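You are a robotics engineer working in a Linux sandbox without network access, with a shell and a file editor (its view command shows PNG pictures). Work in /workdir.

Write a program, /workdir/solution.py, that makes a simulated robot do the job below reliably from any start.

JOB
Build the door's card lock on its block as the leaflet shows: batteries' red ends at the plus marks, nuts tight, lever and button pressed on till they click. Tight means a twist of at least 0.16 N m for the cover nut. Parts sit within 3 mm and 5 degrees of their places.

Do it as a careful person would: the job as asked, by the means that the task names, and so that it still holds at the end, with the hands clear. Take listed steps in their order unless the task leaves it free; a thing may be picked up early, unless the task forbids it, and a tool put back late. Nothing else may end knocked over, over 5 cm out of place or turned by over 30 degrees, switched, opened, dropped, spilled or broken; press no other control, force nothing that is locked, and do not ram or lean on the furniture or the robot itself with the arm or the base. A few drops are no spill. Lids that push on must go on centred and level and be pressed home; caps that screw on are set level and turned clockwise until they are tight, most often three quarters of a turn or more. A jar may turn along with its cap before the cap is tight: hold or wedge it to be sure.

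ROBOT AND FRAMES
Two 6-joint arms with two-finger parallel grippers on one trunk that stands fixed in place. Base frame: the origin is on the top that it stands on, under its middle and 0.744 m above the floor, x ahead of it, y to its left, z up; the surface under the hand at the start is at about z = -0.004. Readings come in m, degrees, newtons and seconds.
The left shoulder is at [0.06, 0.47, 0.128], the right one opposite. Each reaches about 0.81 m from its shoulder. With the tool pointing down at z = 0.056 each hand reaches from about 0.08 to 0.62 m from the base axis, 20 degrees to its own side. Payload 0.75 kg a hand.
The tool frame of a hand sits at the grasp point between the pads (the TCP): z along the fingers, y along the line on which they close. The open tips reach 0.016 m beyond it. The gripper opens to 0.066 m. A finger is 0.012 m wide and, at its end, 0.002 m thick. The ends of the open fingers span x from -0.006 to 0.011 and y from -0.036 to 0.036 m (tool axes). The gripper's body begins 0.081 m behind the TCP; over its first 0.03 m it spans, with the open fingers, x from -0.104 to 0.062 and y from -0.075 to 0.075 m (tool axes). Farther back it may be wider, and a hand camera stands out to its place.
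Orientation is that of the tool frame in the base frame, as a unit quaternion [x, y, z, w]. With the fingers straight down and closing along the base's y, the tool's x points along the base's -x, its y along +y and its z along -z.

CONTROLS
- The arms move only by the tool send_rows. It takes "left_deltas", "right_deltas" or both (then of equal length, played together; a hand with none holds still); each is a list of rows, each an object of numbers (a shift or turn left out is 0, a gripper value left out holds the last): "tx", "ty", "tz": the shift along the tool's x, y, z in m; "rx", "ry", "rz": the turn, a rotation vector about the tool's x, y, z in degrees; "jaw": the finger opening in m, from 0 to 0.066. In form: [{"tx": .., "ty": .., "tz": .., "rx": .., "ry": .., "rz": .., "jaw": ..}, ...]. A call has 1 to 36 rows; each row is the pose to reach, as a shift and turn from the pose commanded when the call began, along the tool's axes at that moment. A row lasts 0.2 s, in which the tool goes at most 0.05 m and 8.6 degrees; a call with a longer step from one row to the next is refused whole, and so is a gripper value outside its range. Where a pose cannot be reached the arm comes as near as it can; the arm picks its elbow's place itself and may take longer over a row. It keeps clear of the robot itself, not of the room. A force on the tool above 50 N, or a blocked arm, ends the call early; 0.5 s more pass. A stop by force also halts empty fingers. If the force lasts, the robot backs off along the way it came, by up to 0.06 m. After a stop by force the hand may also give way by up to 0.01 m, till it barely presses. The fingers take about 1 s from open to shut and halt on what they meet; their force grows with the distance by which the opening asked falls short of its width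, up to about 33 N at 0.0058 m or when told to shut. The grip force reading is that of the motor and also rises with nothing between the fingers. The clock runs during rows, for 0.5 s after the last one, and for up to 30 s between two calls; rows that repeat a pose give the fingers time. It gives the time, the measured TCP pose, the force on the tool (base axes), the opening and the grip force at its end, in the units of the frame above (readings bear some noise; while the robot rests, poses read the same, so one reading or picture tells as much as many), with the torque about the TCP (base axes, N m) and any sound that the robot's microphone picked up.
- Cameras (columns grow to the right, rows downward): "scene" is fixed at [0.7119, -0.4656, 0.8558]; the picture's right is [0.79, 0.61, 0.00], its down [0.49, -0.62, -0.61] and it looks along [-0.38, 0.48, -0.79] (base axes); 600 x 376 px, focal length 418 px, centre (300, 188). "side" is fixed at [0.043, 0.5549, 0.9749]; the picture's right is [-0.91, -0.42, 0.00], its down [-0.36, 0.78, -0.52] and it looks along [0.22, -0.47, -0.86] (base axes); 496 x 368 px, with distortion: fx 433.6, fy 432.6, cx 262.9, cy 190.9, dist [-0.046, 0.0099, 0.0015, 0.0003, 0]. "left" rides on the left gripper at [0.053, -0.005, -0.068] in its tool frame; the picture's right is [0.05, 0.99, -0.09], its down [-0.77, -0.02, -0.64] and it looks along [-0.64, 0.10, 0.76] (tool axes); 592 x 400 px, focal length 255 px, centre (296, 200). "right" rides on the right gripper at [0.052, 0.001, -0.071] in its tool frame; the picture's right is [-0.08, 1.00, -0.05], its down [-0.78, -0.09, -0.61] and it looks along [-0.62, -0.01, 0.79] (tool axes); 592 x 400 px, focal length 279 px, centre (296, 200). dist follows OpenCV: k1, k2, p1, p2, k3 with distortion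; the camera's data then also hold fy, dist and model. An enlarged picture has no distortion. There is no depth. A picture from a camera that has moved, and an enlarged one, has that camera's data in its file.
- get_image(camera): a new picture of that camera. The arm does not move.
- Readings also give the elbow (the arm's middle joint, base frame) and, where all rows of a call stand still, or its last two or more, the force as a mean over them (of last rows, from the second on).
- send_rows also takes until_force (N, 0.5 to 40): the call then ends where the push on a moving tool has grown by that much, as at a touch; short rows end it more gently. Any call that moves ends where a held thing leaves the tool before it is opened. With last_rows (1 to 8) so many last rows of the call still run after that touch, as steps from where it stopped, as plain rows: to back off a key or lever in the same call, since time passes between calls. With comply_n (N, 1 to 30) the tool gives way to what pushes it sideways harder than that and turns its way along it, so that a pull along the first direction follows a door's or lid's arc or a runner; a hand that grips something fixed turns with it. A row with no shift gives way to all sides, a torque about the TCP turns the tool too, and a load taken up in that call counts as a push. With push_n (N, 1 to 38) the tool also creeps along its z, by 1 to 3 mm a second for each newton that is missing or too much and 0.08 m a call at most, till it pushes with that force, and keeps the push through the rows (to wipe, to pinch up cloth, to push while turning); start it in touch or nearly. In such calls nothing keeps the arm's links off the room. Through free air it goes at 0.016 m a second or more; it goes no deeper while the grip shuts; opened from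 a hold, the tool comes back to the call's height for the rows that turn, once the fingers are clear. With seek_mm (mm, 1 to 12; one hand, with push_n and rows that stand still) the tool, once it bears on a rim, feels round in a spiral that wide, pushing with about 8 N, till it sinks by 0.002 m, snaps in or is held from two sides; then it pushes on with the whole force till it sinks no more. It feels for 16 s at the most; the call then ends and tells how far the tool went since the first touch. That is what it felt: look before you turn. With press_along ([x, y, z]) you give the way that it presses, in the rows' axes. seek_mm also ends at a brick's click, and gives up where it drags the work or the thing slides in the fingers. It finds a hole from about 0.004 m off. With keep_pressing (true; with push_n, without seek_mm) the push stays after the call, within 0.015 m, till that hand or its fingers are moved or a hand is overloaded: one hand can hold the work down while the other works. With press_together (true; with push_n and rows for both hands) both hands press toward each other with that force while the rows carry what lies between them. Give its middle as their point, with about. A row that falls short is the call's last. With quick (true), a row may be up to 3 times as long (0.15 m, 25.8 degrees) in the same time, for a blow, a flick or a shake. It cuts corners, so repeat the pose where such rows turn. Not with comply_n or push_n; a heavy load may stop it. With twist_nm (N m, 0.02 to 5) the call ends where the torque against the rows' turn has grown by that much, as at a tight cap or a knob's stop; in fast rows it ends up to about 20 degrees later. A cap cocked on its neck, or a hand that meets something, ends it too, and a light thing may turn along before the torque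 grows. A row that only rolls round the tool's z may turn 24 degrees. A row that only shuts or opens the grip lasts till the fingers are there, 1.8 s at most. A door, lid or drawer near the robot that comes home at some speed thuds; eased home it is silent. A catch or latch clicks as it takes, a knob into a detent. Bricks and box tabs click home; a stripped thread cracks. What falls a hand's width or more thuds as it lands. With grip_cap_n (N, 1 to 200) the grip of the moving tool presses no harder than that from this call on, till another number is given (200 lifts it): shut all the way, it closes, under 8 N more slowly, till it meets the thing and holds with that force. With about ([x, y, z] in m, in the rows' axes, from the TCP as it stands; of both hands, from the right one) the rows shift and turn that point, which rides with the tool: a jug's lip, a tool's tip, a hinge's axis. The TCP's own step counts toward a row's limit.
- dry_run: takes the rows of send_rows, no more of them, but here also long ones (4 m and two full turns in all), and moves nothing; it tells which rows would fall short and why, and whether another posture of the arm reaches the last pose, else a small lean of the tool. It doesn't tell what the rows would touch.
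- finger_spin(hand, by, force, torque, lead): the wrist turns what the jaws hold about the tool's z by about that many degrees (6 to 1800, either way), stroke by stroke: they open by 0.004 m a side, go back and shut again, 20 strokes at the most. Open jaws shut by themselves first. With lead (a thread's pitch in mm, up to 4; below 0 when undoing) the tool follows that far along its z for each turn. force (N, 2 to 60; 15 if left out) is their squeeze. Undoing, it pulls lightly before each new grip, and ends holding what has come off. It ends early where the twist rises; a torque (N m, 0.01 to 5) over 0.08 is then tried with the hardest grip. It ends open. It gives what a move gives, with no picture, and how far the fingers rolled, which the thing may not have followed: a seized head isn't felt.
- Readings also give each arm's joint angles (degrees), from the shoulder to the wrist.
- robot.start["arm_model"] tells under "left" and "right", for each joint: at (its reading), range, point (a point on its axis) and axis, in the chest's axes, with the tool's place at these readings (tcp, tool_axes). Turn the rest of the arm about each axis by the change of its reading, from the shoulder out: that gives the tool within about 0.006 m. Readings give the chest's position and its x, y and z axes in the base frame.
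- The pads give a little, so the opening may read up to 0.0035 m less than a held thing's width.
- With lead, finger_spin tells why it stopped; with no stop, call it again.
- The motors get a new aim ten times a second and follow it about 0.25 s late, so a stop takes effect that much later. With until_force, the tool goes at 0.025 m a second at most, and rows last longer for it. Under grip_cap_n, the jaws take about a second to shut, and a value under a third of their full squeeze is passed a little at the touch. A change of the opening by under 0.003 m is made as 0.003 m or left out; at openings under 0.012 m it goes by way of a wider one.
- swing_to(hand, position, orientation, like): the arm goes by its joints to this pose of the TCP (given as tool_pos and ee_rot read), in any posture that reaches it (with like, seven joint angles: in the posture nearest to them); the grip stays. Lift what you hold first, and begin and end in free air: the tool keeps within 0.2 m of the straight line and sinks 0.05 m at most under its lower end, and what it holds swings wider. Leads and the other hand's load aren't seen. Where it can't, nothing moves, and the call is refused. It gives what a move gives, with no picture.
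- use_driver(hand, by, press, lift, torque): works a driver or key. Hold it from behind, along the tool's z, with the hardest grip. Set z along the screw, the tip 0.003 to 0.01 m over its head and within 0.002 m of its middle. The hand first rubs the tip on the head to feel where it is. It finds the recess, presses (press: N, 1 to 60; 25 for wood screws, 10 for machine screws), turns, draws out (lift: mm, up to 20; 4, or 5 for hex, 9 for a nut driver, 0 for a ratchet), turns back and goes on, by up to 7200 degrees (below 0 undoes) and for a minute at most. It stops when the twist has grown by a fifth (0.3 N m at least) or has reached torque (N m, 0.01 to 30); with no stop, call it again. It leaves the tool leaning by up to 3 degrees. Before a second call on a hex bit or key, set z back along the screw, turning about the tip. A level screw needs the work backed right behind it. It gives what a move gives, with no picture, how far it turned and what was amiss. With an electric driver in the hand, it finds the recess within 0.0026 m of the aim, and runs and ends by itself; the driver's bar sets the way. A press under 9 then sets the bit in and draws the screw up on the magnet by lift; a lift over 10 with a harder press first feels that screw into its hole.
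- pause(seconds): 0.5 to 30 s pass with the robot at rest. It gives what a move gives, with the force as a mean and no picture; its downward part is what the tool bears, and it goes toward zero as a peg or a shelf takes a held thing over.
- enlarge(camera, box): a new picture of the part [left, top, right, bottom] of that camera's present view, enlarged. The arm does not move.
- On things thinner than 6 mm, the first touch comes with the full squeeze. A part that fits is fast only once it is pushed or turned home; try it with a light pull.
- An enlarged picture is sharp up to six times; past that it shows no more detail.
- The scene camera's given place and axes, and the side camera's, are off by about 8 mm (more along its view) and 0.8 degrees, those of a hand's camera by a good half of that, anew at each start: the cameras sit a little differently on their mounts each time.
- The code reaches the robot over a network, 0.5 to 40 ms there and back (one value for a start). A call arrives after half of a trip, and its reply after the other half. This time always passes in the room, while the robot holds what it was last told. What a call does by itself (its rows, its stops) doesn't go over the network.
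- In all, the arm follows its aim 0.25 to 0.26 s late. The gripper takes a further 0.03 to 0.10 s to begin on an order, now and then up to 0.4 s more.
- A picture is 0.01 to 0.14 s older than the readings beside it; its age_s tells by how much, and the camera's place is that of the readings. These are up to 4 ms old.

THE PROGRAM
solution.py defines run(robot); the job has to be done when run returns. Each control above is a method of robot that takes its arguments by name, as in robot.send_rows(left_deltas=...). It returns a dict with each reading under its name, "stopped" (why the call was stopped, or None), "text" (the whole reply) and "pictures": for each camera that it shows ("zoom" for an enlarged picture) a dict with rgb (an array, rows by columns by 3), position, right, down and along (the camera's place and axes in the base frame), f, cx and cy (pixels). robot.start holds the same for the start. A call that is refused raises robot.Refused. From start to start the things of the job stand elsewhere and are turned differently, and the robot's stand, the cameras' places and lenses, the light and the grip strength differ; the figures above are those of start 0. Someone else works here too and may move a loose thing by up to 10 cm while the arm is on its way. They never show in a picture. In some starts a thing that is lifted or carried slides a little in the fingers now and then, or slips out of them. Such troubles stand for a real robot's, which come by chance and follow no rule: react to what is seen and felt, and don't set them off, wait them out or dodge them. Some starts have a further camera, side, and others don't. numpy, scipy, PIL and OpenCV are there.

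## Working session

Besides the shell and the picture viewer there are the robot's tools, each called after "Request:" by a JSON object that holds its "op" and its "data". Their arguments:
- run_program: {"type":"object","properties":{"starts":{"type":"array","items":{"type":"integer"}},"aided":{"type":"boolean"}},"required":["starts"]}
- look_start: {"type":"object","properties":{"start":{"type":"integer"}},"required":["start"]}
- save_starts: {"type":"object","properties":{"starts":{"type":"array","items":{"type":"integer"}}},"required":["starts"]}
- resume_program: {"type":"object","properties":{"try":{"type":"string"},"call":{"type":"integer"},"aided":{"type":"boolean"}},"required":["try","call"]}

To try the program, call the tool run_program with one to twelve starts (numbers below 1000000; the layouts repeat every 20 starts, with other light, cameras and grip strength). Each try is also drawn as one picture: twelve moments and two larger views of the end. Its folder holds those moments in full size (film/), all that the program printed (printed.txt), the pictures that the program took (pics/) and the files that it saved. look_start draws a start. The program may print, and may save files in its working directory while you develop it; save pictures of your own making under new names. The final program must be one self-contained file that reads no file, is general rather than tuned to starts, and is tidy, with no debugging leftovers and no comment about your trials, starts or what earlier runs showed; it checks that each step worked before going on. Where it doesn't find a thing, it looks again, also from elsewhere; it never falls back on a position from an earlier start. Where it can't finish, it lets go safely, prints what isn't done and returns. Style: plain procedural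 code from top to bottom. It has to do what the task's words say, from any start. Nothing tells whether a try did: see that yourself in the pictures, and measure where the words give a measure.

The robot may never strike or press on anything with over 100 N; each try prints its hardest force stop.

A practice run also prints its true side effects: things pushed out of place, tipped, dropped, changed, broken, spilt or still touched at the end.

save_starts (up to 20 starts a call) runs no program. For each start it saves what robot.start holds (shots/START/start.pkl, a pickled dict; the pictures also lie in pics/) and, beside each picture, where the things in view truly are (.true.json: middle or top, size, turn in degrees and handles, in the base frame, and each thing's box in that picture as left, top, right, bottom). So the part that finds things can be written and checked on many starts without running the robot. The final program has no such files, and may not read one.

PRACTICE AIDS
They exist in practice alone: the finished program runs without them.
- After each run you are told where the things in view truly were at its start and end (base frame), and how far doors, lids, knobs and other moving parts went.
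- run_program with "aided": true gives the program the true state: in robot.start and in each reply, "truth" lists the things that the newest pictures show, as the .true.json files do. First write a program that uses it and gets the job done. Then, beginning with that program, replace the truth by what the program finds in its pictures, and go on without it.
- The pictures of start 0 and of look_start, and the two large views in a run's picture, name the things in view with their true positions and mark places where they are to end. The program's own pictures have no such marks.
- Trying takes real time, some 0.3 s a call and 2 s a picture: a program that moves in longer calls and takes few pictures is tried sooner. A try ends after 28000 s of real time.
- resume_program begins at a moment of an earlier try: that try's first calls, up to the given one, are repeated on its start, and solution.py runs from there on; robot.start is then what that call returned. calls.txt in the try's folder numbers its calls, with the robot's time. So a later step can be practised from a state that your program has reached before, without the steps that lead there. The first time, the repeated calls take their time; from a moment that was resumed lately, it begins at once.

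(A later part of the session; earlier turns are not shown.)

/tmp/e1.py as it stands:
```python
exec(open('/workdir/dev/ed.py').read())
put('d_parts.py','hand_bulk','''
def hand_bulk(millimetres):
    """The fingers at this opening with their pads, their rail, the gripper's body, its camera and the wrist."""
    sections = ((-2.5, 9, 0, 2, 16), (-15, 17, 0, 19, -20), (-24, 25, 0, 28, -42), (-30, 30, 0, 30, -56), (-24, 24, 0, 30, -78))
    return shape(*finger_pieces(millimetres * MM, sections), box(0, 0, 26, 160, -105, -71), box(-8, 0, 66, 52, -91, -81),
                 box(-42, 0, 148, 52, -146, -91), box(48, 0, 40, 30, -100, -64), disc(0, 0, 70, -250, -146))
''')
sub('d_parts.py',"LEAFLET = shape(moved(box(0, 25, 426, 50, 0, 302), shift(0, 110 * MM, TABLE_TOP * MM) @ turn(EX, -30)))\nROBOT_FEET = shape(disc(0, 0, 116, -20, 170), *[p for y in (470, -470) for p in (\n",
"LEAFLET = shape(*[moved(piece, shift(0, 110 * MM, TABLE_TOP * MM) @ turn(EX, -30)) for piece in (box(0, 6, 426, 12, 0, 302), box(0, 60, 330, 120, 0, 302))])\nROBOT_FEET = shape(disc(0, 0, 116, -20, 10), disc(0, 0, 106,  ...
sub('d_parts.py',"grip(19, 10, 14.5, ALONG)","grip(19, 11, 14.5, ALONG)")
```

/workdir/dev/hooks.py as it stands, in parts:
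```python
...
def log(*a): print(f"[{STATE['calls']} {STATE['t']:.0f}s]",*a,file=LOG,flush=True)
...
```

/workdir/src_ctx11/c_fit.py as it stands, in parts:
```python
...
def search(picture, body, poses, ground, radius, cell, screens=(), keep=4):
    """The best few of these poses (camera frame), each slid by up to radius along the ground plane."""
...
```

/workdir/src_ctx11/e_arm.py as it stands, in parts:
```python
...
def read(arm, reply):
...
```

```bash
cd /workdir && cat src/g_plan.py; cat dev/hooks.py dev/x6.py dev/x4.py dev/ed.py
```

```text
# ---------------------------------------------------------------- choosing holds and ways

FINGER_TIP, PAD_MIDDLE, PAD_HALF = 16 * MM, 3 * MM, 6 * MM
PICK_RISE, APPROACH_GAP, RELEASE_GAP = 48 * MM, 13 * MM, 5 * MM
TILTS = tuple(range(-56, 57, 8))


def body_of(item):
    return PARTS[item['kind']]['body']


def middle_of(kind, pose):
    return carry(pose, np.array(PARTS[kind]['middle']) * MM)


def hand_of(opening):
    return hand_bulk(round(min(opening, OPEN) / MM))


def obstacles(work, skip=()):
    """The shapes and poses of all that stands on the table, but for the items to skip."""
    fixed = [(body, work['board']) for body in (BOARD, TABLE, FIXTURES, LEAFLET)] + [(BLOCK, work['block']), (ROBOT_FEET, np.eye(4))]
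    loose = [item for item in work['items'] if item['pose'] is not None and not any(item is other for other in skip)]
    return fixed + [(body_of(item), item['pose']) for item in loose]


def on_board(work, points):
    """How far inside the board's edge each point lies, seen from above."""
    return -outside(carry(inverse(work['board']), np.reshape(points, (-1, 3))) * (1, 1, 0), {'planes': BOARD['planes'][:, :4]})


def rested(work, kind, pose):
    """The pose raised or lowered till the part touches the board or the table."""
    points = carry(pose, PARTS[kind]['body']['points'])
    ground = work['board'][2, 3] + np.where(on_board(work, points) > 0, BOARD_TOP, TABLE_TOP) * MM
    return shift(0, 0, (ground - points[:, 2]).max()) @ pose


def hold_pose(grip, yaw, tilt):
    """The tool's pose in the part's frame, leaning by tilt about the line on which the fingers close."""
    slant = np.radians(tilt)
    depth = max((grip['at'][2] - grip['low'] - PAD_HALF * abs(np.sin(slant))) / max(np.cos(slant), 0.5), 0 if grip['cant'] else 3 * MM)
    return shift(grip['at']) @ turn(EZ, yaw) @ turn(EX, grip['cant']) @ turn(EY, tilt) @ DOWN @ shift(-PAD_MIDDLE, 0, depth - FINGER_TIP)


def tip_height(tool):
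    return carry(tool, [(PAD_MIDDLE + x, 0, FINGER_TIP) for x in (-PAD_HALF, PAD_HALF)])[:, 2].min()


def drawn_back(hold, pose, ground):
    """A hold on a tipped part at a pose, drawn back till the fingertips clear the ground."""
    return hold @ shift(0, 0, min(tip_height(pose @ hold) - ground - 0.8 * MM, 0) / max(-(pose @ hold)[2, 2], 0.5))


def lifted(tool, height):
    """The tool's pose moved up, as nearly straight as the plane between the fingers allows."""
    return shift(unit(EZ - tool[:3, 1] * tool[2, 1]) * height) @ tool


def strain(arm, tool, rise, roll=0):
    """A cost for the arm's posture at a pose and at a rise above it; infinite if one is out of reach or leaves no room to roll."""
    cost = (angle(tool[:3, 2], -EZ) / 25) ** 2
    for pose in (tool, lifted(tool, rise)):
        q = joints_for(arm, pose)
        if min(joint_room(q), JOINT_HIGH[5] - arm['sense'] * q[5] - roll) < 2:
            return np.inf
        cost += (max(58 - q[2], 0) / 18) ** 2 + (max(20 - min((q - JOINT_LOW).min(), (JOINT_HIGH - q).min()), 0) / 18) ** 2
    return cost


def barred(arm, tool, opening):
    """Whether the robot would keep the hand from coming so near to its own shoulder.

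    A dry run tells.  It goes by the opening that the fingers have, so the pose is tried farther in by what they are yet to open."""
    if joints_for(arm, tool)[2] < 128:
        return False
    if not arm['held'] and arm['opening'] > 36 * MM:
        set_jaw(arm, 30 * MM)
    inward = unit(arm['shoulder'] * (1, 1, 0) - tool[:3, 3])
    wider = np.sign(inward @ tool[:3, 1]) * max(min(opening, OPEN) - arm['opening'], 0) / 2
    q = joints_for(arm, shift(7 * MM * inward) @ tool @ shift(0, wider, 0))
    key = tuple(np.round(2 * q))
    if key not in arm['barred']:
        way = [*np.linspace(arm['command'], raised(arm, q, 0.12), 12)[1:], q]
        rows = rows_between(forward(arm, arm['command']), [forward(arm, stop) for stop in way])
        arm['barred'][key] = f' {len(rows)} (' in ask(arm, 'dry_run', **{arm['name'] + '_deltas': rows})['text']
    return arm['barred'][key]


def squeeze(arm, tool, opening, things):
    """A cost for how little room the hand has at a pose and on its way up; infinite if it would touch."""
    hand = hand_of(opening)
    if clearance(hand, tool, things, 1 * MM) < 0.2 * MM:
        return np.inf
    room = min(clearance(hand, lifted(tool, height), things, 7 * MM) for height in (6 * MM, 20 * MM, 45 * MM, 80 * MM))
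    return np.inf if room < 0.5 * MM or barred(arm, tool, opening) else (7 - room / MM) ** 2 / 8


def approach(arm, tool, width, things):
    """The cost of coming round a part of this width, and the opening for it: a narrower one where there is no room for the usual."""
    for spare, cost in ((APPROACH_GAP, 0), (APPROACH_GAP / 2, 3)):
        cost += squeeze(arm, tool, width + spare, things)
        if cost < np.inf:
            break
    return cost, min(width + spare, OPEN)


def cheapest(options):
    """The best of some options (cost, further cost, choice); the further cost is a function, called only where it can matter."""
    best = (np.inf, None)
    for cost, further, choice in sorted(options, key=lambda option: option[0]):
        if cost >= best[0]:
            break
        best = min(best, (cost + further(), choice), key=lambda pair: pair[0])
    return best


def seats_for(work, item, goal, hold):
    """The poses that count as the goal, with a cost for each: turned by the part's symmetry, and leaning where that may be."""
    turned = [goal['pose'] @ turn(EZ, yaw) for yaw in range(0, 360, PARTS[item['kind']]['period'] or 15)]
    leaning = [(1 + (by / 16) ** 2, rested(work, item['kind'], pose @ turn(hold[:3, 1], by))) for pose in turned for by in goal.get('leans', ())]
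    return [(0, pose) for pose in turned] + leaning


def best_seat(work, arm, item, goal, hold, width):
    """The best pose in which to put down a part that is held like this, with its cost."""
    nested = [other for other in work['items'] if item['kind'] == 'battery' and other['step'] is not None]
    things = obstacles(work, [item] + nested)
    return cheapest([(cost + strain(arm, pose @ hold, goal['hover'], goal.get('roll', 0)), functools.partial(squeeze, arm, pose @ hold, width + RELEASE_GAP, things), pose)
                     for cost, pose in seats_for(work, item, goal, hold)])


def holds_on(work, item, start):
    """The ways to take a part at a pose: a cost, a function for the cost of coming round it, a name shared by like holds, and the hold."""
    things, period, holds = obstacles(work, [item]), PARTS[item['kind']]['period'] or 15, []
    ground, tipped = carry(start, body_of(item)['points'])[:, 2].min(), start[2, 2] < 0.7
    for number, grip in enumerate(PARTS[item['kind']]['grips']):
        for yaw, tilt in itertools.product(grip['yaws'], range(-160, 161, 8) if tipped else TILTS):
            if tipped and abs((start @ turn(EZ, yaw))[2, 1]) > 0.2:
                continue
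            hold = drawn_back(hold_pose(grip, yaw, tilt), start, ground) if tipped else hold_pose(grip, yaw, tilt)
            failures = sum(close_to(start @ hold, failed, 15 * MM, 20) for failed in work['failed holds'])
            for arm in work['arms'].values():
                coming = functools.cache(functools.partial(approach, arm, start @ hold, grip['width'], things))
                holds.append((strain(arm, start @ hold, PICK_RISE) + 4 * failures, coming, (tilt, yaw % period, number, arm['name']), (arm, grip, hold)))
    return holds


def best_move(work, item, holds, goal):
    """The best of these holds for carrying a part to a goal, with its cost: the arm, the grip and the tool's pose on the part."""
    known = {}

    def further(coming, name, arm, grip, hold):
        if known.get(name) == np.inf or coming()[0] == np.inf:
            return np.inf
        if name not in known:
            known[name] = best_seat(work, arm, item, goal, hold, grip['width'])[0]
        return coming()[0] + known[name]

    return cheapest([(cost, functools.partial(further, coming, name, *move), move) for cost, coming, name, move in holds
                     if name[0] in goal.get('tilts', TILTS) and (move[1]['fits'] or 'seat' not in goal)])


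def free_spots(work, item, tip=0):
    """Poses in which the part would rest on the flat, upright or tipped, clear of all else: a few between the arms and one before each."""
    kind, body = item['kind'], body_of(item)
    things = [thing for thing in obstacles(work, [item]) if thing[0] is not BOARD and thing[0] is not TABLE]
    places = sorted(((x, y) for x in np.arange(0.13, 0.36, 0.015) for y in np.arange(-0.12, 0.121, 0.03)), key=lambda p: np.hypot(p[0] - 0.24, p[1] / 2))
    spots = []
    for ahead, aside, count in ((0, 0, 3), (0.08, 0.26, 1), (0.08, -0.26, 1)):
        for yaw in range(0, 360 if tip else PARTS[kind]['period'] or 1, 45):
            found, facing = [], turn(EZ, heading(work['block'][:3, 0]) + yaw) @ turn(EY, tip)
            for x, y in places:
                if len(found) < count and all(np.linalg.norm((x + ahead, y + aside) - carry(other, body['middle'])[:2]) > 0.05 for other in found):
                    pose = rested(work, kind, shift(x + ahead, y + aside, 0) @ facing @ shift(-body['middle']))
                    inside = on_board(work, carry(pose, body['points']))
                    if (inside.min() > 2 * MM or inside.max() < -15 * MM) and clearance(body, pose, things) > 18 * MM:
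                        found.append(pose)
            spots += found
    return spots


def best_way(work, item, start, goal):
    """The best way from a pose to a goal, straight or by way of standing on a free spot: its cost, its first move and where that ends."""
    holds = holds_on(work, item, start)
    best = (*best_move(work, item, holds, goal), goal)
    if best[0] > 9:
        leans = (-24, -12, 12, 24) if start[2, 2] < 0.7 and item['kind'] != 'spindle' else ()
        onward = [(best_move(work, item, holds_on(work, item, pose), goal)[0], pose) for pose in free_spots(work, item)]
        for later, pose in sorted(onward, key=lambda pair: pair[0]):
            if later + 4 < best[0]:
                stop = {'pose': pose, 'hover': 30 * MM, 'leans': leans}
                cost, move = best_move(work, item, holds, stop)
                best = min(best, (cost + later + 3, move, stop), key=lambda way: way[0])
    return best


def plan_move(work, item, goal):
    """The next carry that brings a part towards its goal, or None: the arm, the grip, the tool's pose on the part and where it ends.

    A tipped part that is hard to right as it lies is first laid down elsewhere."""
    best = best_way(work, item, item['pose'], goal)
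    if best[0] > 22 and item['pose'][2, 2] < 0.7:
        holds = holds_on(work, item, item['pose'])
        for pose in free_spots(work, item, PARTS[item['kind']].get('tips', [0])[0]):
            stop = {'pose': pose, 'hover': 30 * MM, 'tilts': range(-160, 161, 8)}
            cost, move = best_move(work, item, holds, stop)
            if cost + 15 < best[0]:
                best = min(best, (cost + best_way(work, item, pose, goal)[0] + 3, move, stop), key=lambda way: way[0])
    return (*best[1], best[2]) if best[0] < np.inf else None


def raised(arm, q, height):
    """A posture that holds the hand higher by about so much."""
    straight_up = joints_for(arm, shift(0, 0, height) @ tool_at(arm, q))
    if joint_room(straight_up) > 8:
        return straight_up
    back = np.degrees(height / np.linalg.norm(tool_at(arm, q)[:2, 3] - arm['shoulder'][:2]))
    return np.clip(q + (0, -back, 0, 0, back, 0), JOINT_LOW, JOINT_HIGH)


def rise(arm, height):
    """Takes the hand up, as straight as the arm allows."""
    try:
        glide(arm, lifted(tool_at(arm), height), 0.008, free=False)
    except Trouble:
        follow(arm, sweep(arm, arm['q'], raised(arm, arm['q'], height)), free=False)


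def travel(work, arm, goal):
    """Takes the hand to a pose by a way that keeps it and its load clear of everything."""
    other = next(a for a in work['arms'].values() if a is not arm)
    things = obstacles(work, [arm['held']['item']] if arm['held'] else []) + [(hand_of(OPEN), tool_at(other))]
    if not arm['held'] and arm['opening'] > arm['jaw'] + 4 * MM:
        set_jaw(arm, arm['jaw'])
    bodies = [(hand_of(max(arm['opening'], arm['jaw'])), np.eye(4))]
    if arm['held']:
        bodies.append((body_of(arm['held']['item']), arm['held']['pose']))

    def room(q):
        return min(clearance(body, tool_at(arm, q) @ place, things, 20 * MM) for body, place in bodies)

    if arm['lost'] and room(arm['q']) > 10 * MM:
        regain_track(arm)
    arm['trim'] = np.eye(4)
    start, end = arm['q'], joints_for(arm, goal)
    if joint_room(end) < 0:
        raise Trouble('a pose is out of reach')
    need, routes = min(20 * MM, 0.9 * room(start), 0.9 * room(end)), []
    rises = ((0, 0), (0, 0.06), (0.06, 0), (0.06, 0.06), (0.12, 0.06), (0.06, 0.12), (0.12, 0.12), (0.2, 0.2), (0.12, 0.01))
    for outward, (first, last) in itertools.product((0, 12), rises):
        beside = end - (outward, 0, 0, 0, 0, 0)
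        stops = [start] + [raised(arm, q, height) for q, height in ((start, first), (beside, last)) if height] + [end]
        path = [q for a, b in zip(stops, stops[1:]) for q in sweep(arm, a, b)]
        routes.append((min(map(room, path)), path))
        if routes[-1][0] >= need:
            break
    least, path = max(routes, key=lambda route: route[0])
    if least < min(need, 4 * MM):
        raise Trouble('there is no clear way for the hand')
    if follow(arm, path)['stopped']:
        raise Trouble('the hand met something on its way')
    arm['parked'] = False


def parking_pose(arm):
    return shift(0.29, 0.42 * arm['side'], 0.21) @ turn(EZ, -20 * arm['side']) @ DOWN


def park(work, arm):
    if not arm.get('parked'):
        travel(work, arm, parking_pose(arm))
        arm['parked'] = True


def take_turn(work, arm):
    """Gets the other arm out of this one's way."""
    park(work, next(a for a in work['arms'].values() if a is not arm))
import pickle, time, traceback, os
np.set_printoptions(precision=2,suppress=True,linewidth=200)
LOG=open('log.txt','w'); STATE={'n':0,'t':0,'calls':0,'truth':{},'draw':True}; MOVES=[]
def log(*a): print(f"[{STATE['calls']} {STATE['t']:.0f}s]",*a,file=LOG,flush=True)
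def mmdeg(g): return np.r_[g[:3]*1000,np.degrees(g[3:])]
def drawn(pic,items,screens=(),tag=''):
    im=cv2.cvtColor(pic['rgb'],cv2.COLOR_RGB2BGR); cols=[(255,0,255),(0,255,255),(255,255,0),(0,128,255),(0,255,0)]
    for k,it in enumerate(items):
        body,pose=it[:2]; P,A,_=seen_edges(body,pose,it[2] if len(it)>2 else screens); P=carry(pose,P); at=project(pic,P)
        for u,z in zip(at,P[:,2]):
            if z>0 and np.abs(u).max()<5000: cv2.circle(im,(int(round(u[0]*16)),int(round(u[1]*16))),12,cols[k%5],-1,cv2.LINE_AA,4)
    STATE['n']+=1; name=f"o{STATE['calls']:04d}_{tag}.jpg"; cv2.imwrite(name,np.ascontiguousarray(im[::-1,::-1]),[1,88]); return name
class Spy:
    def __init__(s,r): s.r=r; s.start=r.start; s.Refused=r.Refused
    def __getattr__(s,k):
        f=getattr(s.r,k)
        def g(**kw):
            STATE['calls']+=1; r=f(**kw); STATE['last']=r
            if r.get('truth'): STATE['truth']=r['truth']
            if 't' in r: STATE['t']=r['t']
            if k in('get_image','enlarge'): STATE['npic']=STATE.get('npic',0)+1
            if k not in('get_image','enlarge','dry_run'):
                extra=[l for l in r['text'].splitlines() if not l.startswith(('t:','left_','right_','chest','stops so','left joints','right joints'))]
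                if extra or r.get('stopped') or any(o in kw for o in('seek_mm','push_n','torque')) or 'sound' in r['text'].lower() or 'heard' in r['text'].lower(): log('   reply',k,{a:b for a,b in kw.items() if 'deltas' not in a},r.get('stopped'),' | '.join(extra)[:400])
            return r
        return g
def wrapfn(name):
    def deco(w):
        f=globals()[name]; globals()[name]=lambda *a,**k: w(f,*a,**k)
    return deco
def rel(work,pose): return mmdeg(gap(np.eye(4),inverse(work['block'])@pose))
def shares(): s=STATE['shares'] or [0]; return '%.2f/%.2f'%(s[0],max(s[1:],default=0))
@wrapfn('snap')
def _(f,*a,**k):
    STATE['pic']=f(*a,**k); STATE['fits']=[]
    if 'work' in STATE:
        with open('snaps.pkl','ab') as o: pickle.dump(dict(call=STATE['calls'],npic=STATE['npic'],arm=a[0]['name'],f=STATE['pic']['f'],centre=STATE['pic']['centre'],work=bare(STATE['work'])),o)
    return STATE['pic']
@wrapfn('fit')
def _(f,pics,body,pose,screens=(),*a,**k):
    r=f(pics,body,pose,screens,*a,**k); STATE['fit']=(body,r[0],screens); STATE['share']=r[1]; STATE.setdefault('shares',[]).append(r[1]); return r
@wrapfn('plan_move')
def _(f,work,item,goal):
    t=time.process_time(); r=f(work,item,goal)
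    if r is None: log('plan',item['kind'],'NONE',item['pose'][:3,3],'tilt %.0f'%angle(item['pose'][:3,2],EZ),'cpu %.1f'%(time.process_time()-t)); return r
    arm,grip,hold,stop=r
    log('plan',item['kind'],arm['name'],'w',grip['width']*1000,'tilt %.0f'%np.degrees(np.arcsin(-hold[2,0])),'direct' if stop is goal else ('via',stop['pose'][:3,3]),'q',joints_for(arm,item['pose']@hold).round(),'cpu %.1f'%(time.process_time()-t)); return r
@wrapfn('measure')
def _(f,work,arm,item,*a):
    p=item['pose']; r=f(work,arm,item,*a)
    log(' measure',item['kind'],bool(r),'share %.2f'%r,'moved',mmdeg(gap(p,item['pose'])),'tilt %.1f'%angle(item['pose'][:3,2],EZ),'rest %.1f'%((item['pose'][2,3]-rested(work,item['kind'],item['pose'])[2,3])*1000))
    drawn(STATE['pic'],[(body_of(item),inverse(camera_at(arm))@item['pose'])],screens_for(work,arm,item['pose'][:3,3],[item]),'m_'+item['kind']); return r
@wrapfn('measure_held')
def _(f,arm,pic):
    h=arm['held']; p=h['pose']; STATE['shares']=[]
    try: return f(arm,pic)
    finally:
        STATE['fit']=(body_of(h['item']),inverse(arm['mount'])@h['pose'],[finger_screen(arm)]); log(' held share',shares(),'open %.1f'%(arm['opening']*1000),'moved',mmdeg(gap(p,h['pose']))); STATE['fits'].append(STATE['fit']); drawn(pic,STATE['fits'],tag='h_'+h['item']['kind'])
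@wrapfn('measure_lock')
def _(f,work,arm,pic,*a):
    p=tool_at(arm); STATE['shares']=[]
    try: return f(work,arm,pic,*a)
    finally:
        STATE['fit']=(STATE['fit'][0],inverse(camera_at(arm))@work['block'],STATE['fit'][2]); s=shares(); STATE['shares']=[]; log(' lock share',s,'trim',mmdeg(gap(p,tool_at(arm)))); STATE['fits'].append(STATE['fit']); drawn(pic,STATE['fits'],tag='h_'+arm['held']['item']['kind'] if arm['held'] else 'c')
@wrapfn('glide')
def _(f,arm,goal,pace=0.012,free=True,**k):
    r=f(arm,goal,pace,free,**k); log('  glide' if free else '  feel ','err',mmdeg(gap(goal,tool_at(arm))),'F',arm['force'],'z %.1f'%(tool_at(arm)[2,3]*1000)); return r
@wrapfn('travel')
def _(f,work,arm,goal):
    t=STATE['t']; r=f(work,arm,goal); log('  travel',arm['name'],'err',mmdeg(gap(goal,tool_at(arm))),'q',arm['q'].round(),'took %.0f'%(STATE['t']-t)); return r
@wrapfn('measure_seated')
def _(f,work,arm,item,seat,d):
    sc,p=r=f(work,arm,item,seat,d)
    log('SEATED',item['kind'],'share',shares(),'score %.2f'%sc,'off',mmdeg(gap(seat,nearest_turn(item['kind'],p,seat))),arm['clicked'])
    drawn(STATE['pic'],STATE['fits']+[(body_of(item),inverse(camera_at(arm))@work['block']@p,STATE['fit'][2])],tag='c_'+item['kind']); return r
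@wrapfn('do_step')
def _(f,work,step):
    n=[s is step for s in STEPS].index(True); save(work,str(n)); log('STEP',n,step['kind'],'cpu %.0f'%time.process_time())
    try: return f(work,step)
    except Trouble as e: log('TROUBLE',e,[fr.name for fr in traceback.extract_tb(e.__traceback__) if fr.name[0] not in '_<']); raise
@wrapfn('new_view')
def _(f,work,arm,pic):
    v=f(work,arm,pic); v['call']=STATE['calls']; STATE['views'].append(v); return v
@wrapfn('find_parts')
def _(f,work,*a):
    lost=missing(work); STATE['views']=[]; t=time.process_time()
    try: return f(work,*a)
    finally:
        V=[]
        for v in STATE['views']:
            pic=v['picture']; name=f"v{v['call']:04d}_pan.jpg"; cv2.imwrite(name,pic['rgb'][...,::-1],[1,95,cv2.IMWRITE_JPEG_SAMPLING_FACTOR,cv2.IMWRITE_JPEG_SAMPLING_FACTOR_444])
            V.append(dict(file=name,tag='pan',f=pic['f'],centre=pic['centre'],arm=v['arm']['name'],q=v['arm']['q'],sightings=v['sightings']))
        pickle.dump(V,open(f"views_{STATE['calls']}.pkl",'wb')); sc={id(p):s for v in V for s,k,p in v['sightings']}
        log('FOUND',len(V),'views cpu %.0f'%(time.process_time()-t),'; '.join(i['kind']+(' NONE' if i['pose'] is None else ' %.2f %s t%.0f'%(sc.get(id(i['pose']),1),(middle_of(i['kind'],i['pose'])*1000).round().astype(int),angle(i['pose'][:3,2],EZ))) for i in lost))
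def bare(work): return dict(work,arms={n:{k:v for k,v in a.items() if k not in('robot','barred')} for n,a in work['arms'].items()},views=[],calls=STATE['calls'])
def save(work,tag):
    STATE['work']=work
    pickle.dump(bare(work),open(f"state_{STATE['calls']}_{tag}.pkl",'wb'))
def restore(robot):
    import base64,zlib
    work=pickle.loads(zlib.decompress(base64.b64decode(SAVED)))
    for a in work['arms'].values(): a['robot']=robot; a.setdefault('load',0); a.setdefault('barred',{}); a.setdefault('lost',True); a['lag']*=np.abs(a['lag']).max()<0.6
    work.setdefault('failed holds',[]); work.setdefault('holds',[])
    STATE['calls']=work.get('calls',CALL0); return work
CALL0=0
FORCES=[]
@wrapfn('drive')
def _(f,arm,aims,**k):
    r=f(arm,aims,**k); FORCES.append((arm['name'],arm['q'].copy(),arm['command'].copy(),arm['force'].copy(),np.array(r[arm['name']+'_wrist_torque']),arm['way'].copy())); return r
@wrapfn('press')
def _(f,arm,goal,force):
    r=f(arm,goal,force); log('  PRESS',force,'err',mmdeg(gap(goal,tool_at(arm))),'F',arm['force']); return r
@wrapfn('relax')
def _(f,arm):
    T=tool_at(arm); r=f(arm); log('  relax moved',mmdeg(gap(T,tool_at(arm))),'F',arm['force']); return r
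@wrapfn('twist_on')
def _(f,arm,n):
    r=f(arm,n)
    if n==0: STATE.setdefault('tw',[]).append(round(r,2)); return r
    log('  twist %.3f'%r,'q6 %.1f'%arm['q'][5],tool_at(arm)[:3,3]*1000,'open %.1f'%(arm['opening']*1000),'F',arm['force']); return r
@wrapfn('reach_back')
def _(f,work,arm,item):
    log('  stroke end q6 %.0f'%arm['q'][5],'nut in tool',(inverse(tool_at(arm))@item['pose'])[:3,3]*1000,'open %.1f'%(arm['opening']*1000),'F',arm['force'],np.array(STATE.pop('tw',[]))[::2])
    try: return f(work,arm,item)
    finally: log('  nut share %.2f'%STATE['share'],rel(work,item['pose'])[:3]); drawn(STATE['pic'],[STATE['fit']],tag='n')
@wrapfn('set_jaw')
def _(f,arm,o,*a):
    r=f(arm,o,*a)
    if 'work' in STATE: log('  jaw %.1f -> %.1f'%(o*1000,arm['opening']*1000),'tips %.1f'%((tip_height(tool_at(arm))-STATE['work']['block'][2,3])*1000),'F',arm['force'])
    return r
@wrapfn('run')
def _(f,robot):
    try: f(Spy(robot))
    except Exception: log(traceback.format_exc()); print('CRASH')
    log('END cpu %.0f'%time.process_time())
def run(robot):
    robot=Spy(robot); work=restore(robot); work.setdefault('board',work['block'])
    for i in work['items']:
        i.setdefault('measured',0); i.setdefault('last seen',None)
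        if i['step']: i['step']=next(s for s in STEPS if s['kind']==i['kind'] and np.allclose(s['seat'][:2,3],i['step']['seat'][:2,3],atol=0.003))
    if globals().get('RESYNC'):
        for a in work['arms'].values(): read(a,robot.start); a['parked']=False; a['jaw']=a['opening']; regain_track(a)
    try:
        for step in STEPS[FIRST:LAST]: see_through(work,step)
    except Exception as e: log(traceback.format_exc()); print('FAILED',e)
    save(work,'end')
def sub(f,a,b,n=1):
    f='/workdir/src/'+f.replace('.py','')+'.py' if '/' not in f else f
    s=open(f).read(); assert s.count(a)>=1,(f,a); open(f,'w').write(s.replace(a,b) if n==0 else s.replace(a,b,n))
def put(f,name,new):
    """replace the top-level def name by new text"""
    import re
    f='/workdir/src/'+f.replace('.py','')+'.py'; s=open(f).read(); a=s.index('\ndef '+name+'(')+1
    m=re.search(r'\n\n\n(?=\S)',s[a:]); b=a+m.start() if m else len(s.rstrip('\n'))
    new=new.strip('\n')
    open(f,'w').write(s[:a]+new+s[b:] if new else s[:a-3]+s[b:])
```

```bash
cd /workdir && cp -r src src_ctx12 && cat > dev/bt.py <<'E'
import sys,glob,re
for d in sorted(sum((glob.glob(f'runs/{r}_*') for r in sys.argv[2:]),[])):
    try: L=open(d+'/log.txt').read().splitlines()
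    except: continue
    step=None; out=''
    for l in L:
        m=re.search(r'STEP (\d+) (\w+)',l)
        if m:
            step=m.group(2)
            if step==sys.argv[1]: out+=f'\n {d[5:]} {m.group(1)}:'
        if step!=sys.argv[1]: continue
        m=re.search(r'PRESS ([\d.-]+) err \[(.*?)\] F \[(.*?)\]',l)
        if m: out+=' %g:%.1f/%.0f'%(float(m.group(1)),float(m.group(2).split()[2]),float(m.group(3).split()[2]))
        if 'SEATED' in l: out+=' |S%.1f|'%float(re.search(r'off \[(.*?)\]',l).group(1).split()[2])
        if 'heard' in l: out+=' <'+re.search(r'heard:(.{0,12})',l).group(1)+'>'
        if 'reply' in l and 'force' in l: out+=' STOP'
    print(out,end='')
E
python3 dev/bt.py battery 049
```

```text
 049_start121 7: |S8.7| 8:1.6/14 16:-0.9/22 |S-0.1|
 049_start121 8: 2:-1.2/5 |S5.6| 8:-1.4/13 |S-0.1|
 049_start121 9: |S8.7| 8:-0.1/16 |S-0.1|
 049_start123 7: |S7.3| 8:-0.4/16 |S0.1|
 049_start123 8: |S5.9| 8:-1.0/15 |S0.1|
 049_start123 9: 2:0.0/0 |S7.3| 8:-0.8/15 |S-0.0|
 049_start126 7: |S6.8| 8:-0.9/15 |S0.0|
 049_start126 8: 2:2.9/7 |S6.7| 8:-0.7/13 |S0.1|
 049_start126 9: |S7.2| 8:-1.0/13 |S-0.1|
 049_start128 7: 2:0.7/4 |S7.2| 8:-1.6/13 |S0.1|
 049_start128 8: |S8.2| 8:4.4/19 16:2.8/25 23:-0.4/31 |S-0.1|
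 049_start128 9: 2:0.2/7 |S8.1| 8:5.7/19 16:3.8/24 23:-0.9/32 |S0.0|
 049_start130 7: |S8.9| 8:4.0/19 16:-0.3/27 |S0.1|
 049_start130 8: 2:-1.7/5 |S7.5| 8:-0.5/19 |S-0.1|
 049_start130 9: 2:-0.8/3 |S6.5| 8:-0.7/14 |S-0.2|
 049_start131 7: |S8.8| 8:2.9/17 16:-0.2/26 |S1.8| 8:-0.4/17 16:-0.3/22 23:-0.4/38 |S0.2|
 049_start131 8: 2:-0.3/9 |S7.9| 8:5.2/18 16:1.8/24 23:0.4/31 |S0.0|
 049_start131 9: 2:2.1/4 |S7.1| 8:5.2/18 16:2.8/26 23:-0.7/34 |S-0.1|
 049_start132 7: |S8.4| 8:-0.5/16 |S0.0|
 049_start132 8: |S9.1| 8:-0.9/15 |S-0.0|
 049_start132 9: 2:0.0/6 |S7.4| 8:0.2/15 |S0.8|
 049_start133 7: 2:0.1/2 |S7.2| 8:2.1/20 16:-0.7/26 |S-0.1|
 049_start133 8: 2:0.2/9 |S8.3| 8:5.2/18 16:1.9/29 23:-0.3/32 |S0.0|
 049_start133 9: 2:-0.2/6 |S7.7| 8:3.5/18 16:2.4/24 23:0.1/33 |S-0.1|
 049_start134 7: 2:1.4/4 |S4.8| 8:-1.5/14 |S-0.1|
 049_start134 8: 2:-0.7/5 |S7.3| 8:-0.9/16 |S-0.1|
 049_start134 9: |S7.4| 8:-1.2/13 |S0.0|
 049_start135 7: |S7.5| 8:-0.9/17 |S0.1|
 049_start135 8: 2:-1.2/5 |S5.7| 8:-0.6/12 |S-0.1|
 049_start135 9: 2:-0.9/1 |S6.7| 8:-0.4/14 |S-0.1|
 049_start136 7: |S7.9| 8:0.4/16 |S0.1|
 049_start136 8: |S8.3| 8:2.2/19 16:-2.3/24 |S0.0|
 049_start136 9: 2:2.3/8 |S0.1| 8:6.2/23 16:5.5/26 23:5.2/36 29:4.9/46 |S2.0| 8:5.2/26 16:4.9/30 23:4.6/38 29:4.5/47 |S0.0|
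```

```bash
cd /workdir && python3 dev/bt.py lever 049 043; python3 dev/bt.py button 049; cat dev/e1.py | head -50; tail -30 runs/051*/log.txt | cut -c1-200
```

```text
 043_start108 13: 4.5:0.1/7 < snap> 11.5:-1.0/17 2.5:0.1/5 |S2.4|
 043_start111 13: 4.5:0.8/11 11.5:0.6/18 < snap> 17.5:-1.1/24 2.5:0.1/9 |S-0.2|
 043_start112 13: 4.5:0.6/9 < snap> 11.5:-0.9/22 2.5:0.3/11 |S0.1|
 043_start113 13: 4.5:-0.3/12 < snap> 11.5:-1.2/19 2.5:0.1/12 |S0.9|
 043_start114 13: 4.5:-1.9/9 < snap> 11.5:-0.4/15 2.5:-0.1/4 |S-0.1|
 043_start115 13: 4.5:-0.9/11 11.5:-0.2/16 17.5:-0.3/24 |S0.4| 8:0.5/13 16:0.3/22 < snap> 23:-0.5/34 2.5:0.4/4 |S-1.1|
 043_start117 13: 4.5:-2.4/11 11.5:-1.0/17 < snap> 17.5:-0.2/26 2.5:0.3/-0 |S-0.1|
 043_start118 13: 4.5:-1.6/4 < snap> 11.5:-0.6/22 2.5:0.0/13 |S-0.1|
 043_start119 13: 4.5:-0.4/8 11.5:-0.2/15 17.5:-0.2/24 |S0.6| 8:0.7/18 16:0.5/22 < snap> 23:-0.5/33 2.5:0.5/8 |S-0.1|
 043_start120 13: 4.5:0.3/8 < snap> 11.5:-1.0/21 2.5:0.3/12 |S5.7|
 043_start124 13: < snap> 4.5:-0.3/10 2.5:0.1/7 |S-0.1|
 049_start121 13: 4.5:0.1/13 < snap> 11.5:-1.1/20 2.5:0.1/9 |S0.1|
 049_start123 13: 4.5:0.2/18 11.5:-0.0/18 < snap> 17.5:-0.9/27 2.5:0.4/13 |S0.1|
 049_start126 13: 4.5:-2.9/1 < snap> 11.5:-0.9/18 2.5:-0.1/7 |S-0.1|
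 049_start128 13: 4.5:0.3/8 11.5:-0.4/18 < snap> 17.5:-1.3/28 2.5:0.3/10 |S-0.1|
 049_start130 13: 4.5:-0.6/14 < snap> 11.5:-1.2/18 2.5:-0.1/12 |S-0.1|
 049_start131 13: 4.5:-0.1/12 11.5:-0.2/18 17.5:-0.9/24 |S4.1| 8:1.1/16 < snap> 16:0.2/29 2.5:0.4/11 |S0.1|
 049_start132 13: 4.5:0.8/7 11.5:0.2/16 17.5:-0.3/24 |S2.0| 8:0.4/19 16:0.3/26 23:-0.0/34 29:-0.1/42 |S1.6| 8:0.9/13 16:0.8/24 23:0.6/30 29:0.6/38 < snap> 34:-0.2/40 2.5:0.6/6 |S1.1|
 049_start133 13: 4.5:0.1/10 11.5:-0.1/16 17.5:-0.2/22 |S1.2| 8:0.4/14 16:0.2/24 23:0.0/31 29:-0.1/37 34:-0.1/40 |S-1.0| 8:-0.2/15 16:-0.3/31 23:0.0/34 29:-0.2/44 |S0.2| 8:0.6/16 16:0.5/24 23:0.4/32 29:0.3/36 < snap> 34:-0.7/42 2.5:0.8/5 |S0.3|
 049_start134 13:
 049_start134 13: 4.5:1.4/9 11.5:-0.3/16 17.5:-2.2/28 |S-0.1| 8:-0.4/13 16:-0.2/25 23:0.0/31 29:-0.1/40 |S0.3| 8:-0.1/14 16:-0.2/26 23:-0.3/35 29:-0.0/38 34:0.1/46 |S0.1| 8:0.2/14 16:-0.0/30 23:-0.0/34 29:0.0/38 34:-0.4/44 |S0.3| 8:-0.1/14 16:-0.1/25 23:-0.1/32 < snap> 29:-0.6/37 2.5:0.4/3
 049_start134 13:
 049_start134 13:
 049_start134 13:
 049_start134 13:
 049_start135 13: 4.5:-0.0/6 11.5:-0.5/20 < snap> 17.5:-0.8/26 2.5:0.1/6 |S-0.0|
 049_start136 13: 4.5:-0.5/8 < snap> 11.5:-1.1/21 2.5:-0.1/9 |S-0.1|
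 049_start121 14: 3:0.6/13 10:0.5/18 < snap> 18:-0.6/24 2.5:0.2/12 |S0.1|
 049_start123 14: 3:0.9/11 10:0.7/20 < snap> 18:-0.4/28 2.5:0.1/11 |S0.2|
 049_start126 14: < thud | stop>
 049_start126 14: 3:0.7/5 10:0.5/19 18:0.4/26 < snap> 26:-0.6/36 2.5:-0.2/11 |S-0.1|
 049_start128 14: 3:0.8/7 10:0.6/18 < snap> 18:-0.5/26 2.5:0.2/8 |S0.0|
 049_start130 14: < snap> 3:0.2/11 2.5:0.2/14 |S0.0|
 049_start131 14: 3:1.6/10 10:1.4/20 < snap> 18:0.3/26 2.5:0.4/5 |S0.1|
 049_start132 14: 3:2.1/6 10:1.9/18 < snap> 18:0.6/25 2.5:0.7/8 |S0.1|
 049_start133 14: 3:0.5/9 10:0.3/17 < snap> 18:-0.7/32 2.5:0.2/-0 |S-0.1|
 049_start135 14: 3:1.6/9 < snap> 10:0.7/19 2.5:0.7/2 |S-0.0|
 049_start136 14: 3:1.2/4 10:0.8/16 18:-1.8/26 26:-3.2/38 |S0.5|
 049_start136 14: 3:1.4/10 10:1.3/18 18:1.1/27 < snap> 26:-7.6/28 2.5:-0.2/3 |S0.0|def EXP(robot,work):
    arm=work['arms']['right']; item=next(i for i in work['items'] if i['step'] is STEPS[9]); truth_of(robot,'lock battery')
    spot=middle_of('battery',item['pose'])
    for yaw,tilt in ((0,-30),(60,-30),(180,-10)):
        try:
            travel(work,arm,view_pose(arm,spot,yaw,tilt,0,0.15)); drawn(snap(arm,around(spot,32*MM)),[],tag='v')
        except Trouble as e: print(e)
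    for x in (-17,17):
        PARTS['battery']['top']['at']=np.array([x,0,14])*MM
        tamp(work,arm,item,-5*MM); truth_of(robot,'lock battery'); drawn(snap(arm,around(spot,32*MM)),[],tag='v')
[576 747s]   travel right err [ 0.02  0.87  1.03  0.05  0.03 -0.03] q [ 62.  12.  96. -28.  58.  73.] took 747
[578 751s]   travel right err [ 0.05 -0.63 -0.71 -0.32 -0.09  0.09] q [ 45.   5. 106.  14.  38. -24.] took 4
[580 757s]   travel right err [ 1.37 -1.05  0.33 -0.19 -0.2  -0.1 ] q [  48.   32.   60.   10.   92. -134.] took 6
[582 759s]   jaw 3.0 -> 2.9 tips 72.5 F [-6.7 -8.1 -2.1]
[583 763s]   travel right err [-0.13 -0.07 -0.88  0.18  0.27  0.2 ] q [ 51.  30.  69.   3.  79. -41.] took 5
[584 763s]  lock share 0.45/0.45 trim [-1.22 -0.66 -0.81 -0.05 -0.1   0.19]
[585 766s]   glide err [-0.27  0.53  0.79 -0.2  -0.08 -0.24] F [1.1 1.5 3.6] z 98.3
[586 768s]   feel  err [ 4.06  1.15  9.05  1.01 -0.8  -0.48] F [ 4.9  4.4 15.8] z 95.5
[587 770s]   PRESS 8 err [ 3.74  0.36  9.52  1.18 -1.06 -0.16] F [ 0.4  0.1 21.8]
[588 771s]   PRESS 16 err [ 3.25  0.36  9.14  1.12 -1.14 -0.14] F [ 3.4  2.  35.4]
[589 772s]    reply send_rows {} stopped in row 3 (right hand): the force on the tool passed its limit at 53 N (the readings are from after the stop); the commanded pose is now the measured one stoppe
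[589 772s]   PRESS 23 err [ 0.57 -1.92 -1.15 -0.34 -0.08  0.07] F [1.9 3.8 5.5]
[590 773s]   relax moved [ 1.08  0.01  1.05  0.23 -0.19 -0.09] F [-1.3 -1.7 -3.5]
[591 775s]   feel  err [ 2.66  1.08  5.95  0.95 -0.87 -0.16] F [ 0.7  0.9 -4.7] z 103.4
[592 776s]   glide err [ 1.11  0.98  6.34  1.35 -0.7  -0.31] F [ 0.2 -0.3 -4.4] z 126.8
[595 778s]   jaw 3.0 -> 3.6 tips 60.1 F [ 0.1 -1.1 -4.4]
[597 781s]   travel right err [-0.57  0.86 -6.93 -0.53  0.51  0.55] q [ 49.  25.  78.   3.  75. -44.] took 2
[598 781s]  lock share 0.33/0.38 trim [-0.14  0.95 -1.06  0.01  0.03 -0.08]
[599 783s]   glide err [-1.03  0.61 -1.65 -0.14  0.07  0.29] F [ 8.5 10.2  0.5] z 95.8
[600 784s]   glide err [-0.76 -0.38 -0.97 -0.06  0.    0.09] F [ 7.3  7.  -1.8] z 96.5
[601 786s]   feel  err [-0.09 -1.38  1.33  0.03 -0.34 -0.05] F [0.9 1.4 3.7] z 87.8
[602 788s]   PRESS 8 err [-1.89 -2.4  -1.43 -0.56  0.19 -0.15] F [0.1 1.4 9.4]
[603 789s]   PRESS 16 err [-1.31 -2.3  -0.42 -0.49  0.13  0.05] F [-2.1 -1.3 24.2]
[604 791s]   PRESS 23 err [-1.31 -2.2  -0.2  -0.49  0.13  0.05] F [-0.2 -0.4 33.8]
[605 792s]    reply send_rows {} stopped in row 4 (right hand): the force on the tool passed its limit at 50 N (the readings are from after the stop); the commanded pose is now the measured one stoppe
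[605 792s]   PRESS 29 err [-1.38 -2.5   0.71 -0.54 -0.09 -0.09] F [-2.8 -4.6  1. ]
[606 793s]   relax moved [-0.11 -0.1   0.3  -0.01  0.14 -0.03] F [-1.4 -1.3 -3.7]
[607 795s]   feel  err [ 1.72  0.61  4.43 -0.12 -0.21  0.03] F [ 0.5  0.5 -4.3] z 101.9
[608 797s]   glide err [ 1.52 -0.54  5.17  0.01 -0.06  0.09] F [ 0.3  1.4 -4.4] z 125.6
```

```bash
cd /workdir && ls -d src_ctx12 && diff -r src src_ctx12 && cat dev/hu.py dev/t7.py && grep -n "hue_at\|HUES\|'top'\]\|'top' in" src/*.py
```

```text
src_ctx12
exec(open('/workdir/dev/rp.py').read())
R={}
for d in sorted(glob.glob('runs/038_*')+glob.glob('runs/04[1239]_*')):
    try: work,V=survey_views(d)
    except Exception as e: continue
    for arm,pic,v in V:
        cam=camera_at(arm); h,w=pic['rgb'].shape[:2]
        for i in work['items']:
            if i['pose'] is None: continue
            for hue,pts in PAINT[i['kind']]:
                P=carry(i['pose'],pts); u=project(pic,carry(inverse(cam),P))
                if (u>5).all() and (u<(w-5,h*0.75)).all() and not behind(cam[:3,3],P,BLOCK,work['block'],0.003).any():
                    R.setdefault((i['kind'],hue),[]).append((d[5:],np.median(sample(pic['hues'],u[None])[0],0)))
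pickle.dump(R,open('data/hues.pkl','wb'))
for k,r in sorted(R.items(),key=lambda kv:kv[0][1]):
    per={}
    for d,h in r: per.setdefault(d,[]).append(h)
    a=np.array([np.median(h,0) for h in per.values()]); print(k,len(a),np.percentile(a,[0,5,50,95,100],axis=0).T.round(2).tolist())
im=np.full((500,800,3),255,np.uint8); C={'red':(0,0,255),'brass':(0,160,200),'blue':(255,0,0),'plain':(90,90,90)}
for k,r in R.items():
    for d,h in r: cv2.circle(im,(int(h[0]*900),int(499-h[1]*900)),2 if k[0] in('bush','button') else 1,(255,0,255) if k[0]=='bush' else (0,140,0) if k[0]=='button' else C[k[1]],-1)
for n,h in HUES.items(): cv2.drawMarker(im,(int(h[0]*900),int(499-h[1]*900)),(0,0,0),0,25,2)
for x in range(1,9): cv2.putText(im,'.%d'%x,(x*90-8,495),0,.4,(0,0,0)); cv2.putText(im,'.%d'%x,(0,503-x*90),0,.4,(0,0,0))
cv2.imwrite('v/a.png',im)
exec(open('/workdir/dev/rp.py').read())
work,V=survey_views('runs/049_start122'); spot=np.array([0.361,0.317,0.009]); ims=[]
for i in work['items']:
    if i['kind']=='button': i['pose']=None
for arm,pic,v in V:
    cam=camera_at(arm); u=project(pic,carry(inverse(cam),spot[None]))[0]; h,w=pic['rgb'].shape[:2]
    if 40<u[0]<w-40 and 40<u[1]<h-40:
        sc=screens_for(work,arm,spot,()); p,s=look_for(work,pic,cam,'bush',spot,0.01,sc)
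        if p is None: continue
        seen=inverse(cam)@p; px=project(pic,carry(seen,PAINT['bush'][0][1]))
        print(v['file'],'score %.2f'%s,'sup %.2f'%support(pic,PARTS['bush']['body'],seen,sc),hue_at(pic,px)[:3],sample(pic['hues'],px[None])[0].mean(0).round(2),'median hue',np.median(pic['hues'].reshape(-1,3),0).round(2))
        ims.append(cv2.resize(pic['rgb'][int(u[1])-40:int(u[1])+40,int(u[0])-40:int(u[0])+40],None,fx=2.5,fy=2.5))
cv2.imwrite('v/a.png',np.hstack(ims)[...,::-1])
src/b_shape.py:50:    if 'top' in rims:
src/b_shape.py:62:    if 'top' in rims:
src/d_parts.py:134:HUES = {'red': (0.72, 0.13, 0.15), 'brass': (0.55, 0.34, 0.11), 'blue': (0.1, 0.27, 0.63), 'plain': (0.33, 0.35, 0.32), 'green': (0.23, 0.51, 0.26)}
src/h_find.py:69:def hue_at(picture, pixels):
src/h_find.py:72:    nearest = np.linalg.norm(hues[:, None] - np.array(list(HUES.values())), axis=2).argmin(1)
src/h_find.py:73:    return np.where(tones.min(1) > 0.6 * picture['tones'][::8, ::8].max(), 'glare', np.array(list(HUES))[nearest])
src/h_find.py:78:    names = [(hue_at(picture, project(picture, carry(seen, points))), hue) for hue, points in PAINT[kind]]
src/h_find.py:177:    hues = hue_at(picture, project(picture, carry(inverse(camera), point + dots(range(-30, 31, 3), range(-30, 31, 3), 0))))
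src/i_work.py:280:    top, options = PARTS[item['kind']]['top'], []
src/i_work.py:384:    slack, enough = 2.5 if 'top' in PARTS[kind] else 1, SURE[kind] * (0.3 if step.get('faint') else 0.5)
```

```bash
cd /workdir && cat > dev/hu2.py <<'E'
import pickle,numpy as np
from scipy.optimize import minimize
R=pickle.load(open('data/hues.pkl','rb'))
N=['red','brass','blue','plain','green']
H0=np.array([(0.72,0.13,0.15),(0.55,0.34,0.11),(0.1,0.27,0.63),(0.33,0.35,0.32),(0.23,0.51,0.26)])
K=sorted(R,key=lambda k:k[1]); X={k:np.array([h for d,h in R[k]]) for k in K}
def rep(H,soft=1.0):
    out=[]
    for k in K:
        d=np.linalg.norm(X[k][:,None]-H,axis=2); ok=d<=soft*d.min(1,keepdims=True); i=N.index(k[1])
        out.append('%s/%s %.2f(%.2f)'%(k[0][:4],k[1][:3],ok[:,i].mean(),np.delete(ok,i,1).any(1).mean()))
    print(soft,' '.join(out))
def loss(p):
    H=np.vstack([np.c_[p.reshape(4,2),1-p.reshape(4,2).sum(1)],H0[4:]]); L=0
    for k in K:
        d=np.linalg.norm(X[k][:,None]-H,axis=2); i=N.index(k[1]); m=np.delete(d,i,1).min(1)-d[:,i]
        L+=np.mean(1/(1+np.exp(m/0.02)))*(2 if k[0] in('bush','button') else 1)
    return L+2*((H-H0)**2).sum()
r=minimize(loss,H0[:4,:2].ravel(),method='Nelder-Mead',options=dict(maxiter=3000)); p=r.x
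H=np.vstack([np.c_[p.reshape(4,2),1-p.reshape(4,2).sum(1)],H0[4:]]).round(2); print(H)
for s in(1,1.3): rep(H0,s)
for s in(1,1.3,1.5): rep(H,s)
for h in ((0.61,0.25,0.14),(0.71,0.26,0.03),(0.42,0.39,0.19)): print(np.linalg.norm(H-h,axis=1).round(3))
E
python3 dev/hu2.py
```

```text
[[0.6  0.15 0.25]
 [0.52 0.4  0.07]
 [0.15 0.29 0.56]
 [0.35 0.31 0.34]
 [0.23 0.51 0.26]]
1 batt/blu 0.93(0.07) leve/bra 0.87(0.13) moto/bra 0.95(0.05) cove/bra 1.00(0.00) butt/bra 0.87(0.13) nut/pla 0.99(0.01) cass/pla 1.00(0.00) whee/pla 0.96(0.04) moto/pla 0.96(0.04) spin/pla 1.00(0.00) circ/pla 1.00(0.00) hold/pla 0.98(0.02) cove/pla 0.99(0.01) batt/red 0.98(0.02) bush/red 0.90(0.10) hold/red 0.95(0.05)
1.3 batt/blu 0.94(0.13) leve/bra 0.89(0.15) moto/bra 0.97(0.06) cove/bra 1.00(0.00) butt/bra 0.90(0.23) nut/pla 0.99(0.03) cass/pla 1.00(0.00) whee/pla 0.99(0.04) moto/pla 1.00(0.04) spin/pla 1.00(0.01) circ/pla 1.00(0.01) hold/pla 0.98(0.02) cove/pla 1.00(0.06) batt/red 0.98(0.03) bush/red 0.91(0.12) hold/red 0.97(0.05)
1 batt/blu 0.96(0.04) leve/bra 0.89(0.11) moto/bra 0.97(0.03) cove/bra 1.00(0.00) butt/bra 0.85(0.15) nut/pla 0.99(0.01) cass/pla 1.00(0.00) whee/pla 0.97(0.03) moto/pla 1.00(0.00) spin/pla 1.00(0.00) circ/pla 1.00(0.00) hold/pla 0.98(0.02) cove/pla 1.00(0.00) batt/red 0.99(0.01) bush/red 0.99(0.01) hold/red 0.98(0.02)
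1.3 batt/blu 0.97(0.06) leve/bra 0.89(0.15) moto/bra 0.97(0.05) cove/bra 1.00(0.00) butt/bra 0.92(0.21) nut/pla 1.00(0.01) cass/pla 1.00(0.00) whee/pla 1.00(0.04) moto/pla 1.00(0.04) spin/pla 1.00(0.00) circ/pla 1.00(0.00) hold/pla 1.00(0.02) cove/pla 1.00(0.07) batt/red 0.99(0.08) bush/red 0.99(0.06) hold/red 0.98(0.05)
1.5 batt/blu 0.98(0.06) leve/bra 0.89(0.17) moto/bra 0.97(0.12) cove/bra 1.00(0.00) butt/bra 0.93(0.28) nut/pla 1.00(0.04) cass/pla 1.00(0.00) whee/pla 1.00(0.06) moto/pla 1.00(0.06) spin/pla 1.00(0.01) circ/pla 1.00(0.01) hold/pla 1.00(0.02) cove/pla 1.00(0.10) batt/red 0.99(0.45) bush/red 0.99(0.30) hold/red 1.00(0.35)
[0.149 0.188 0.624 0.333 0.476]
[0.269 0.239 0.772 0.478 0.588]
[0.306 0.157 0.469 0.184 0.235]
```

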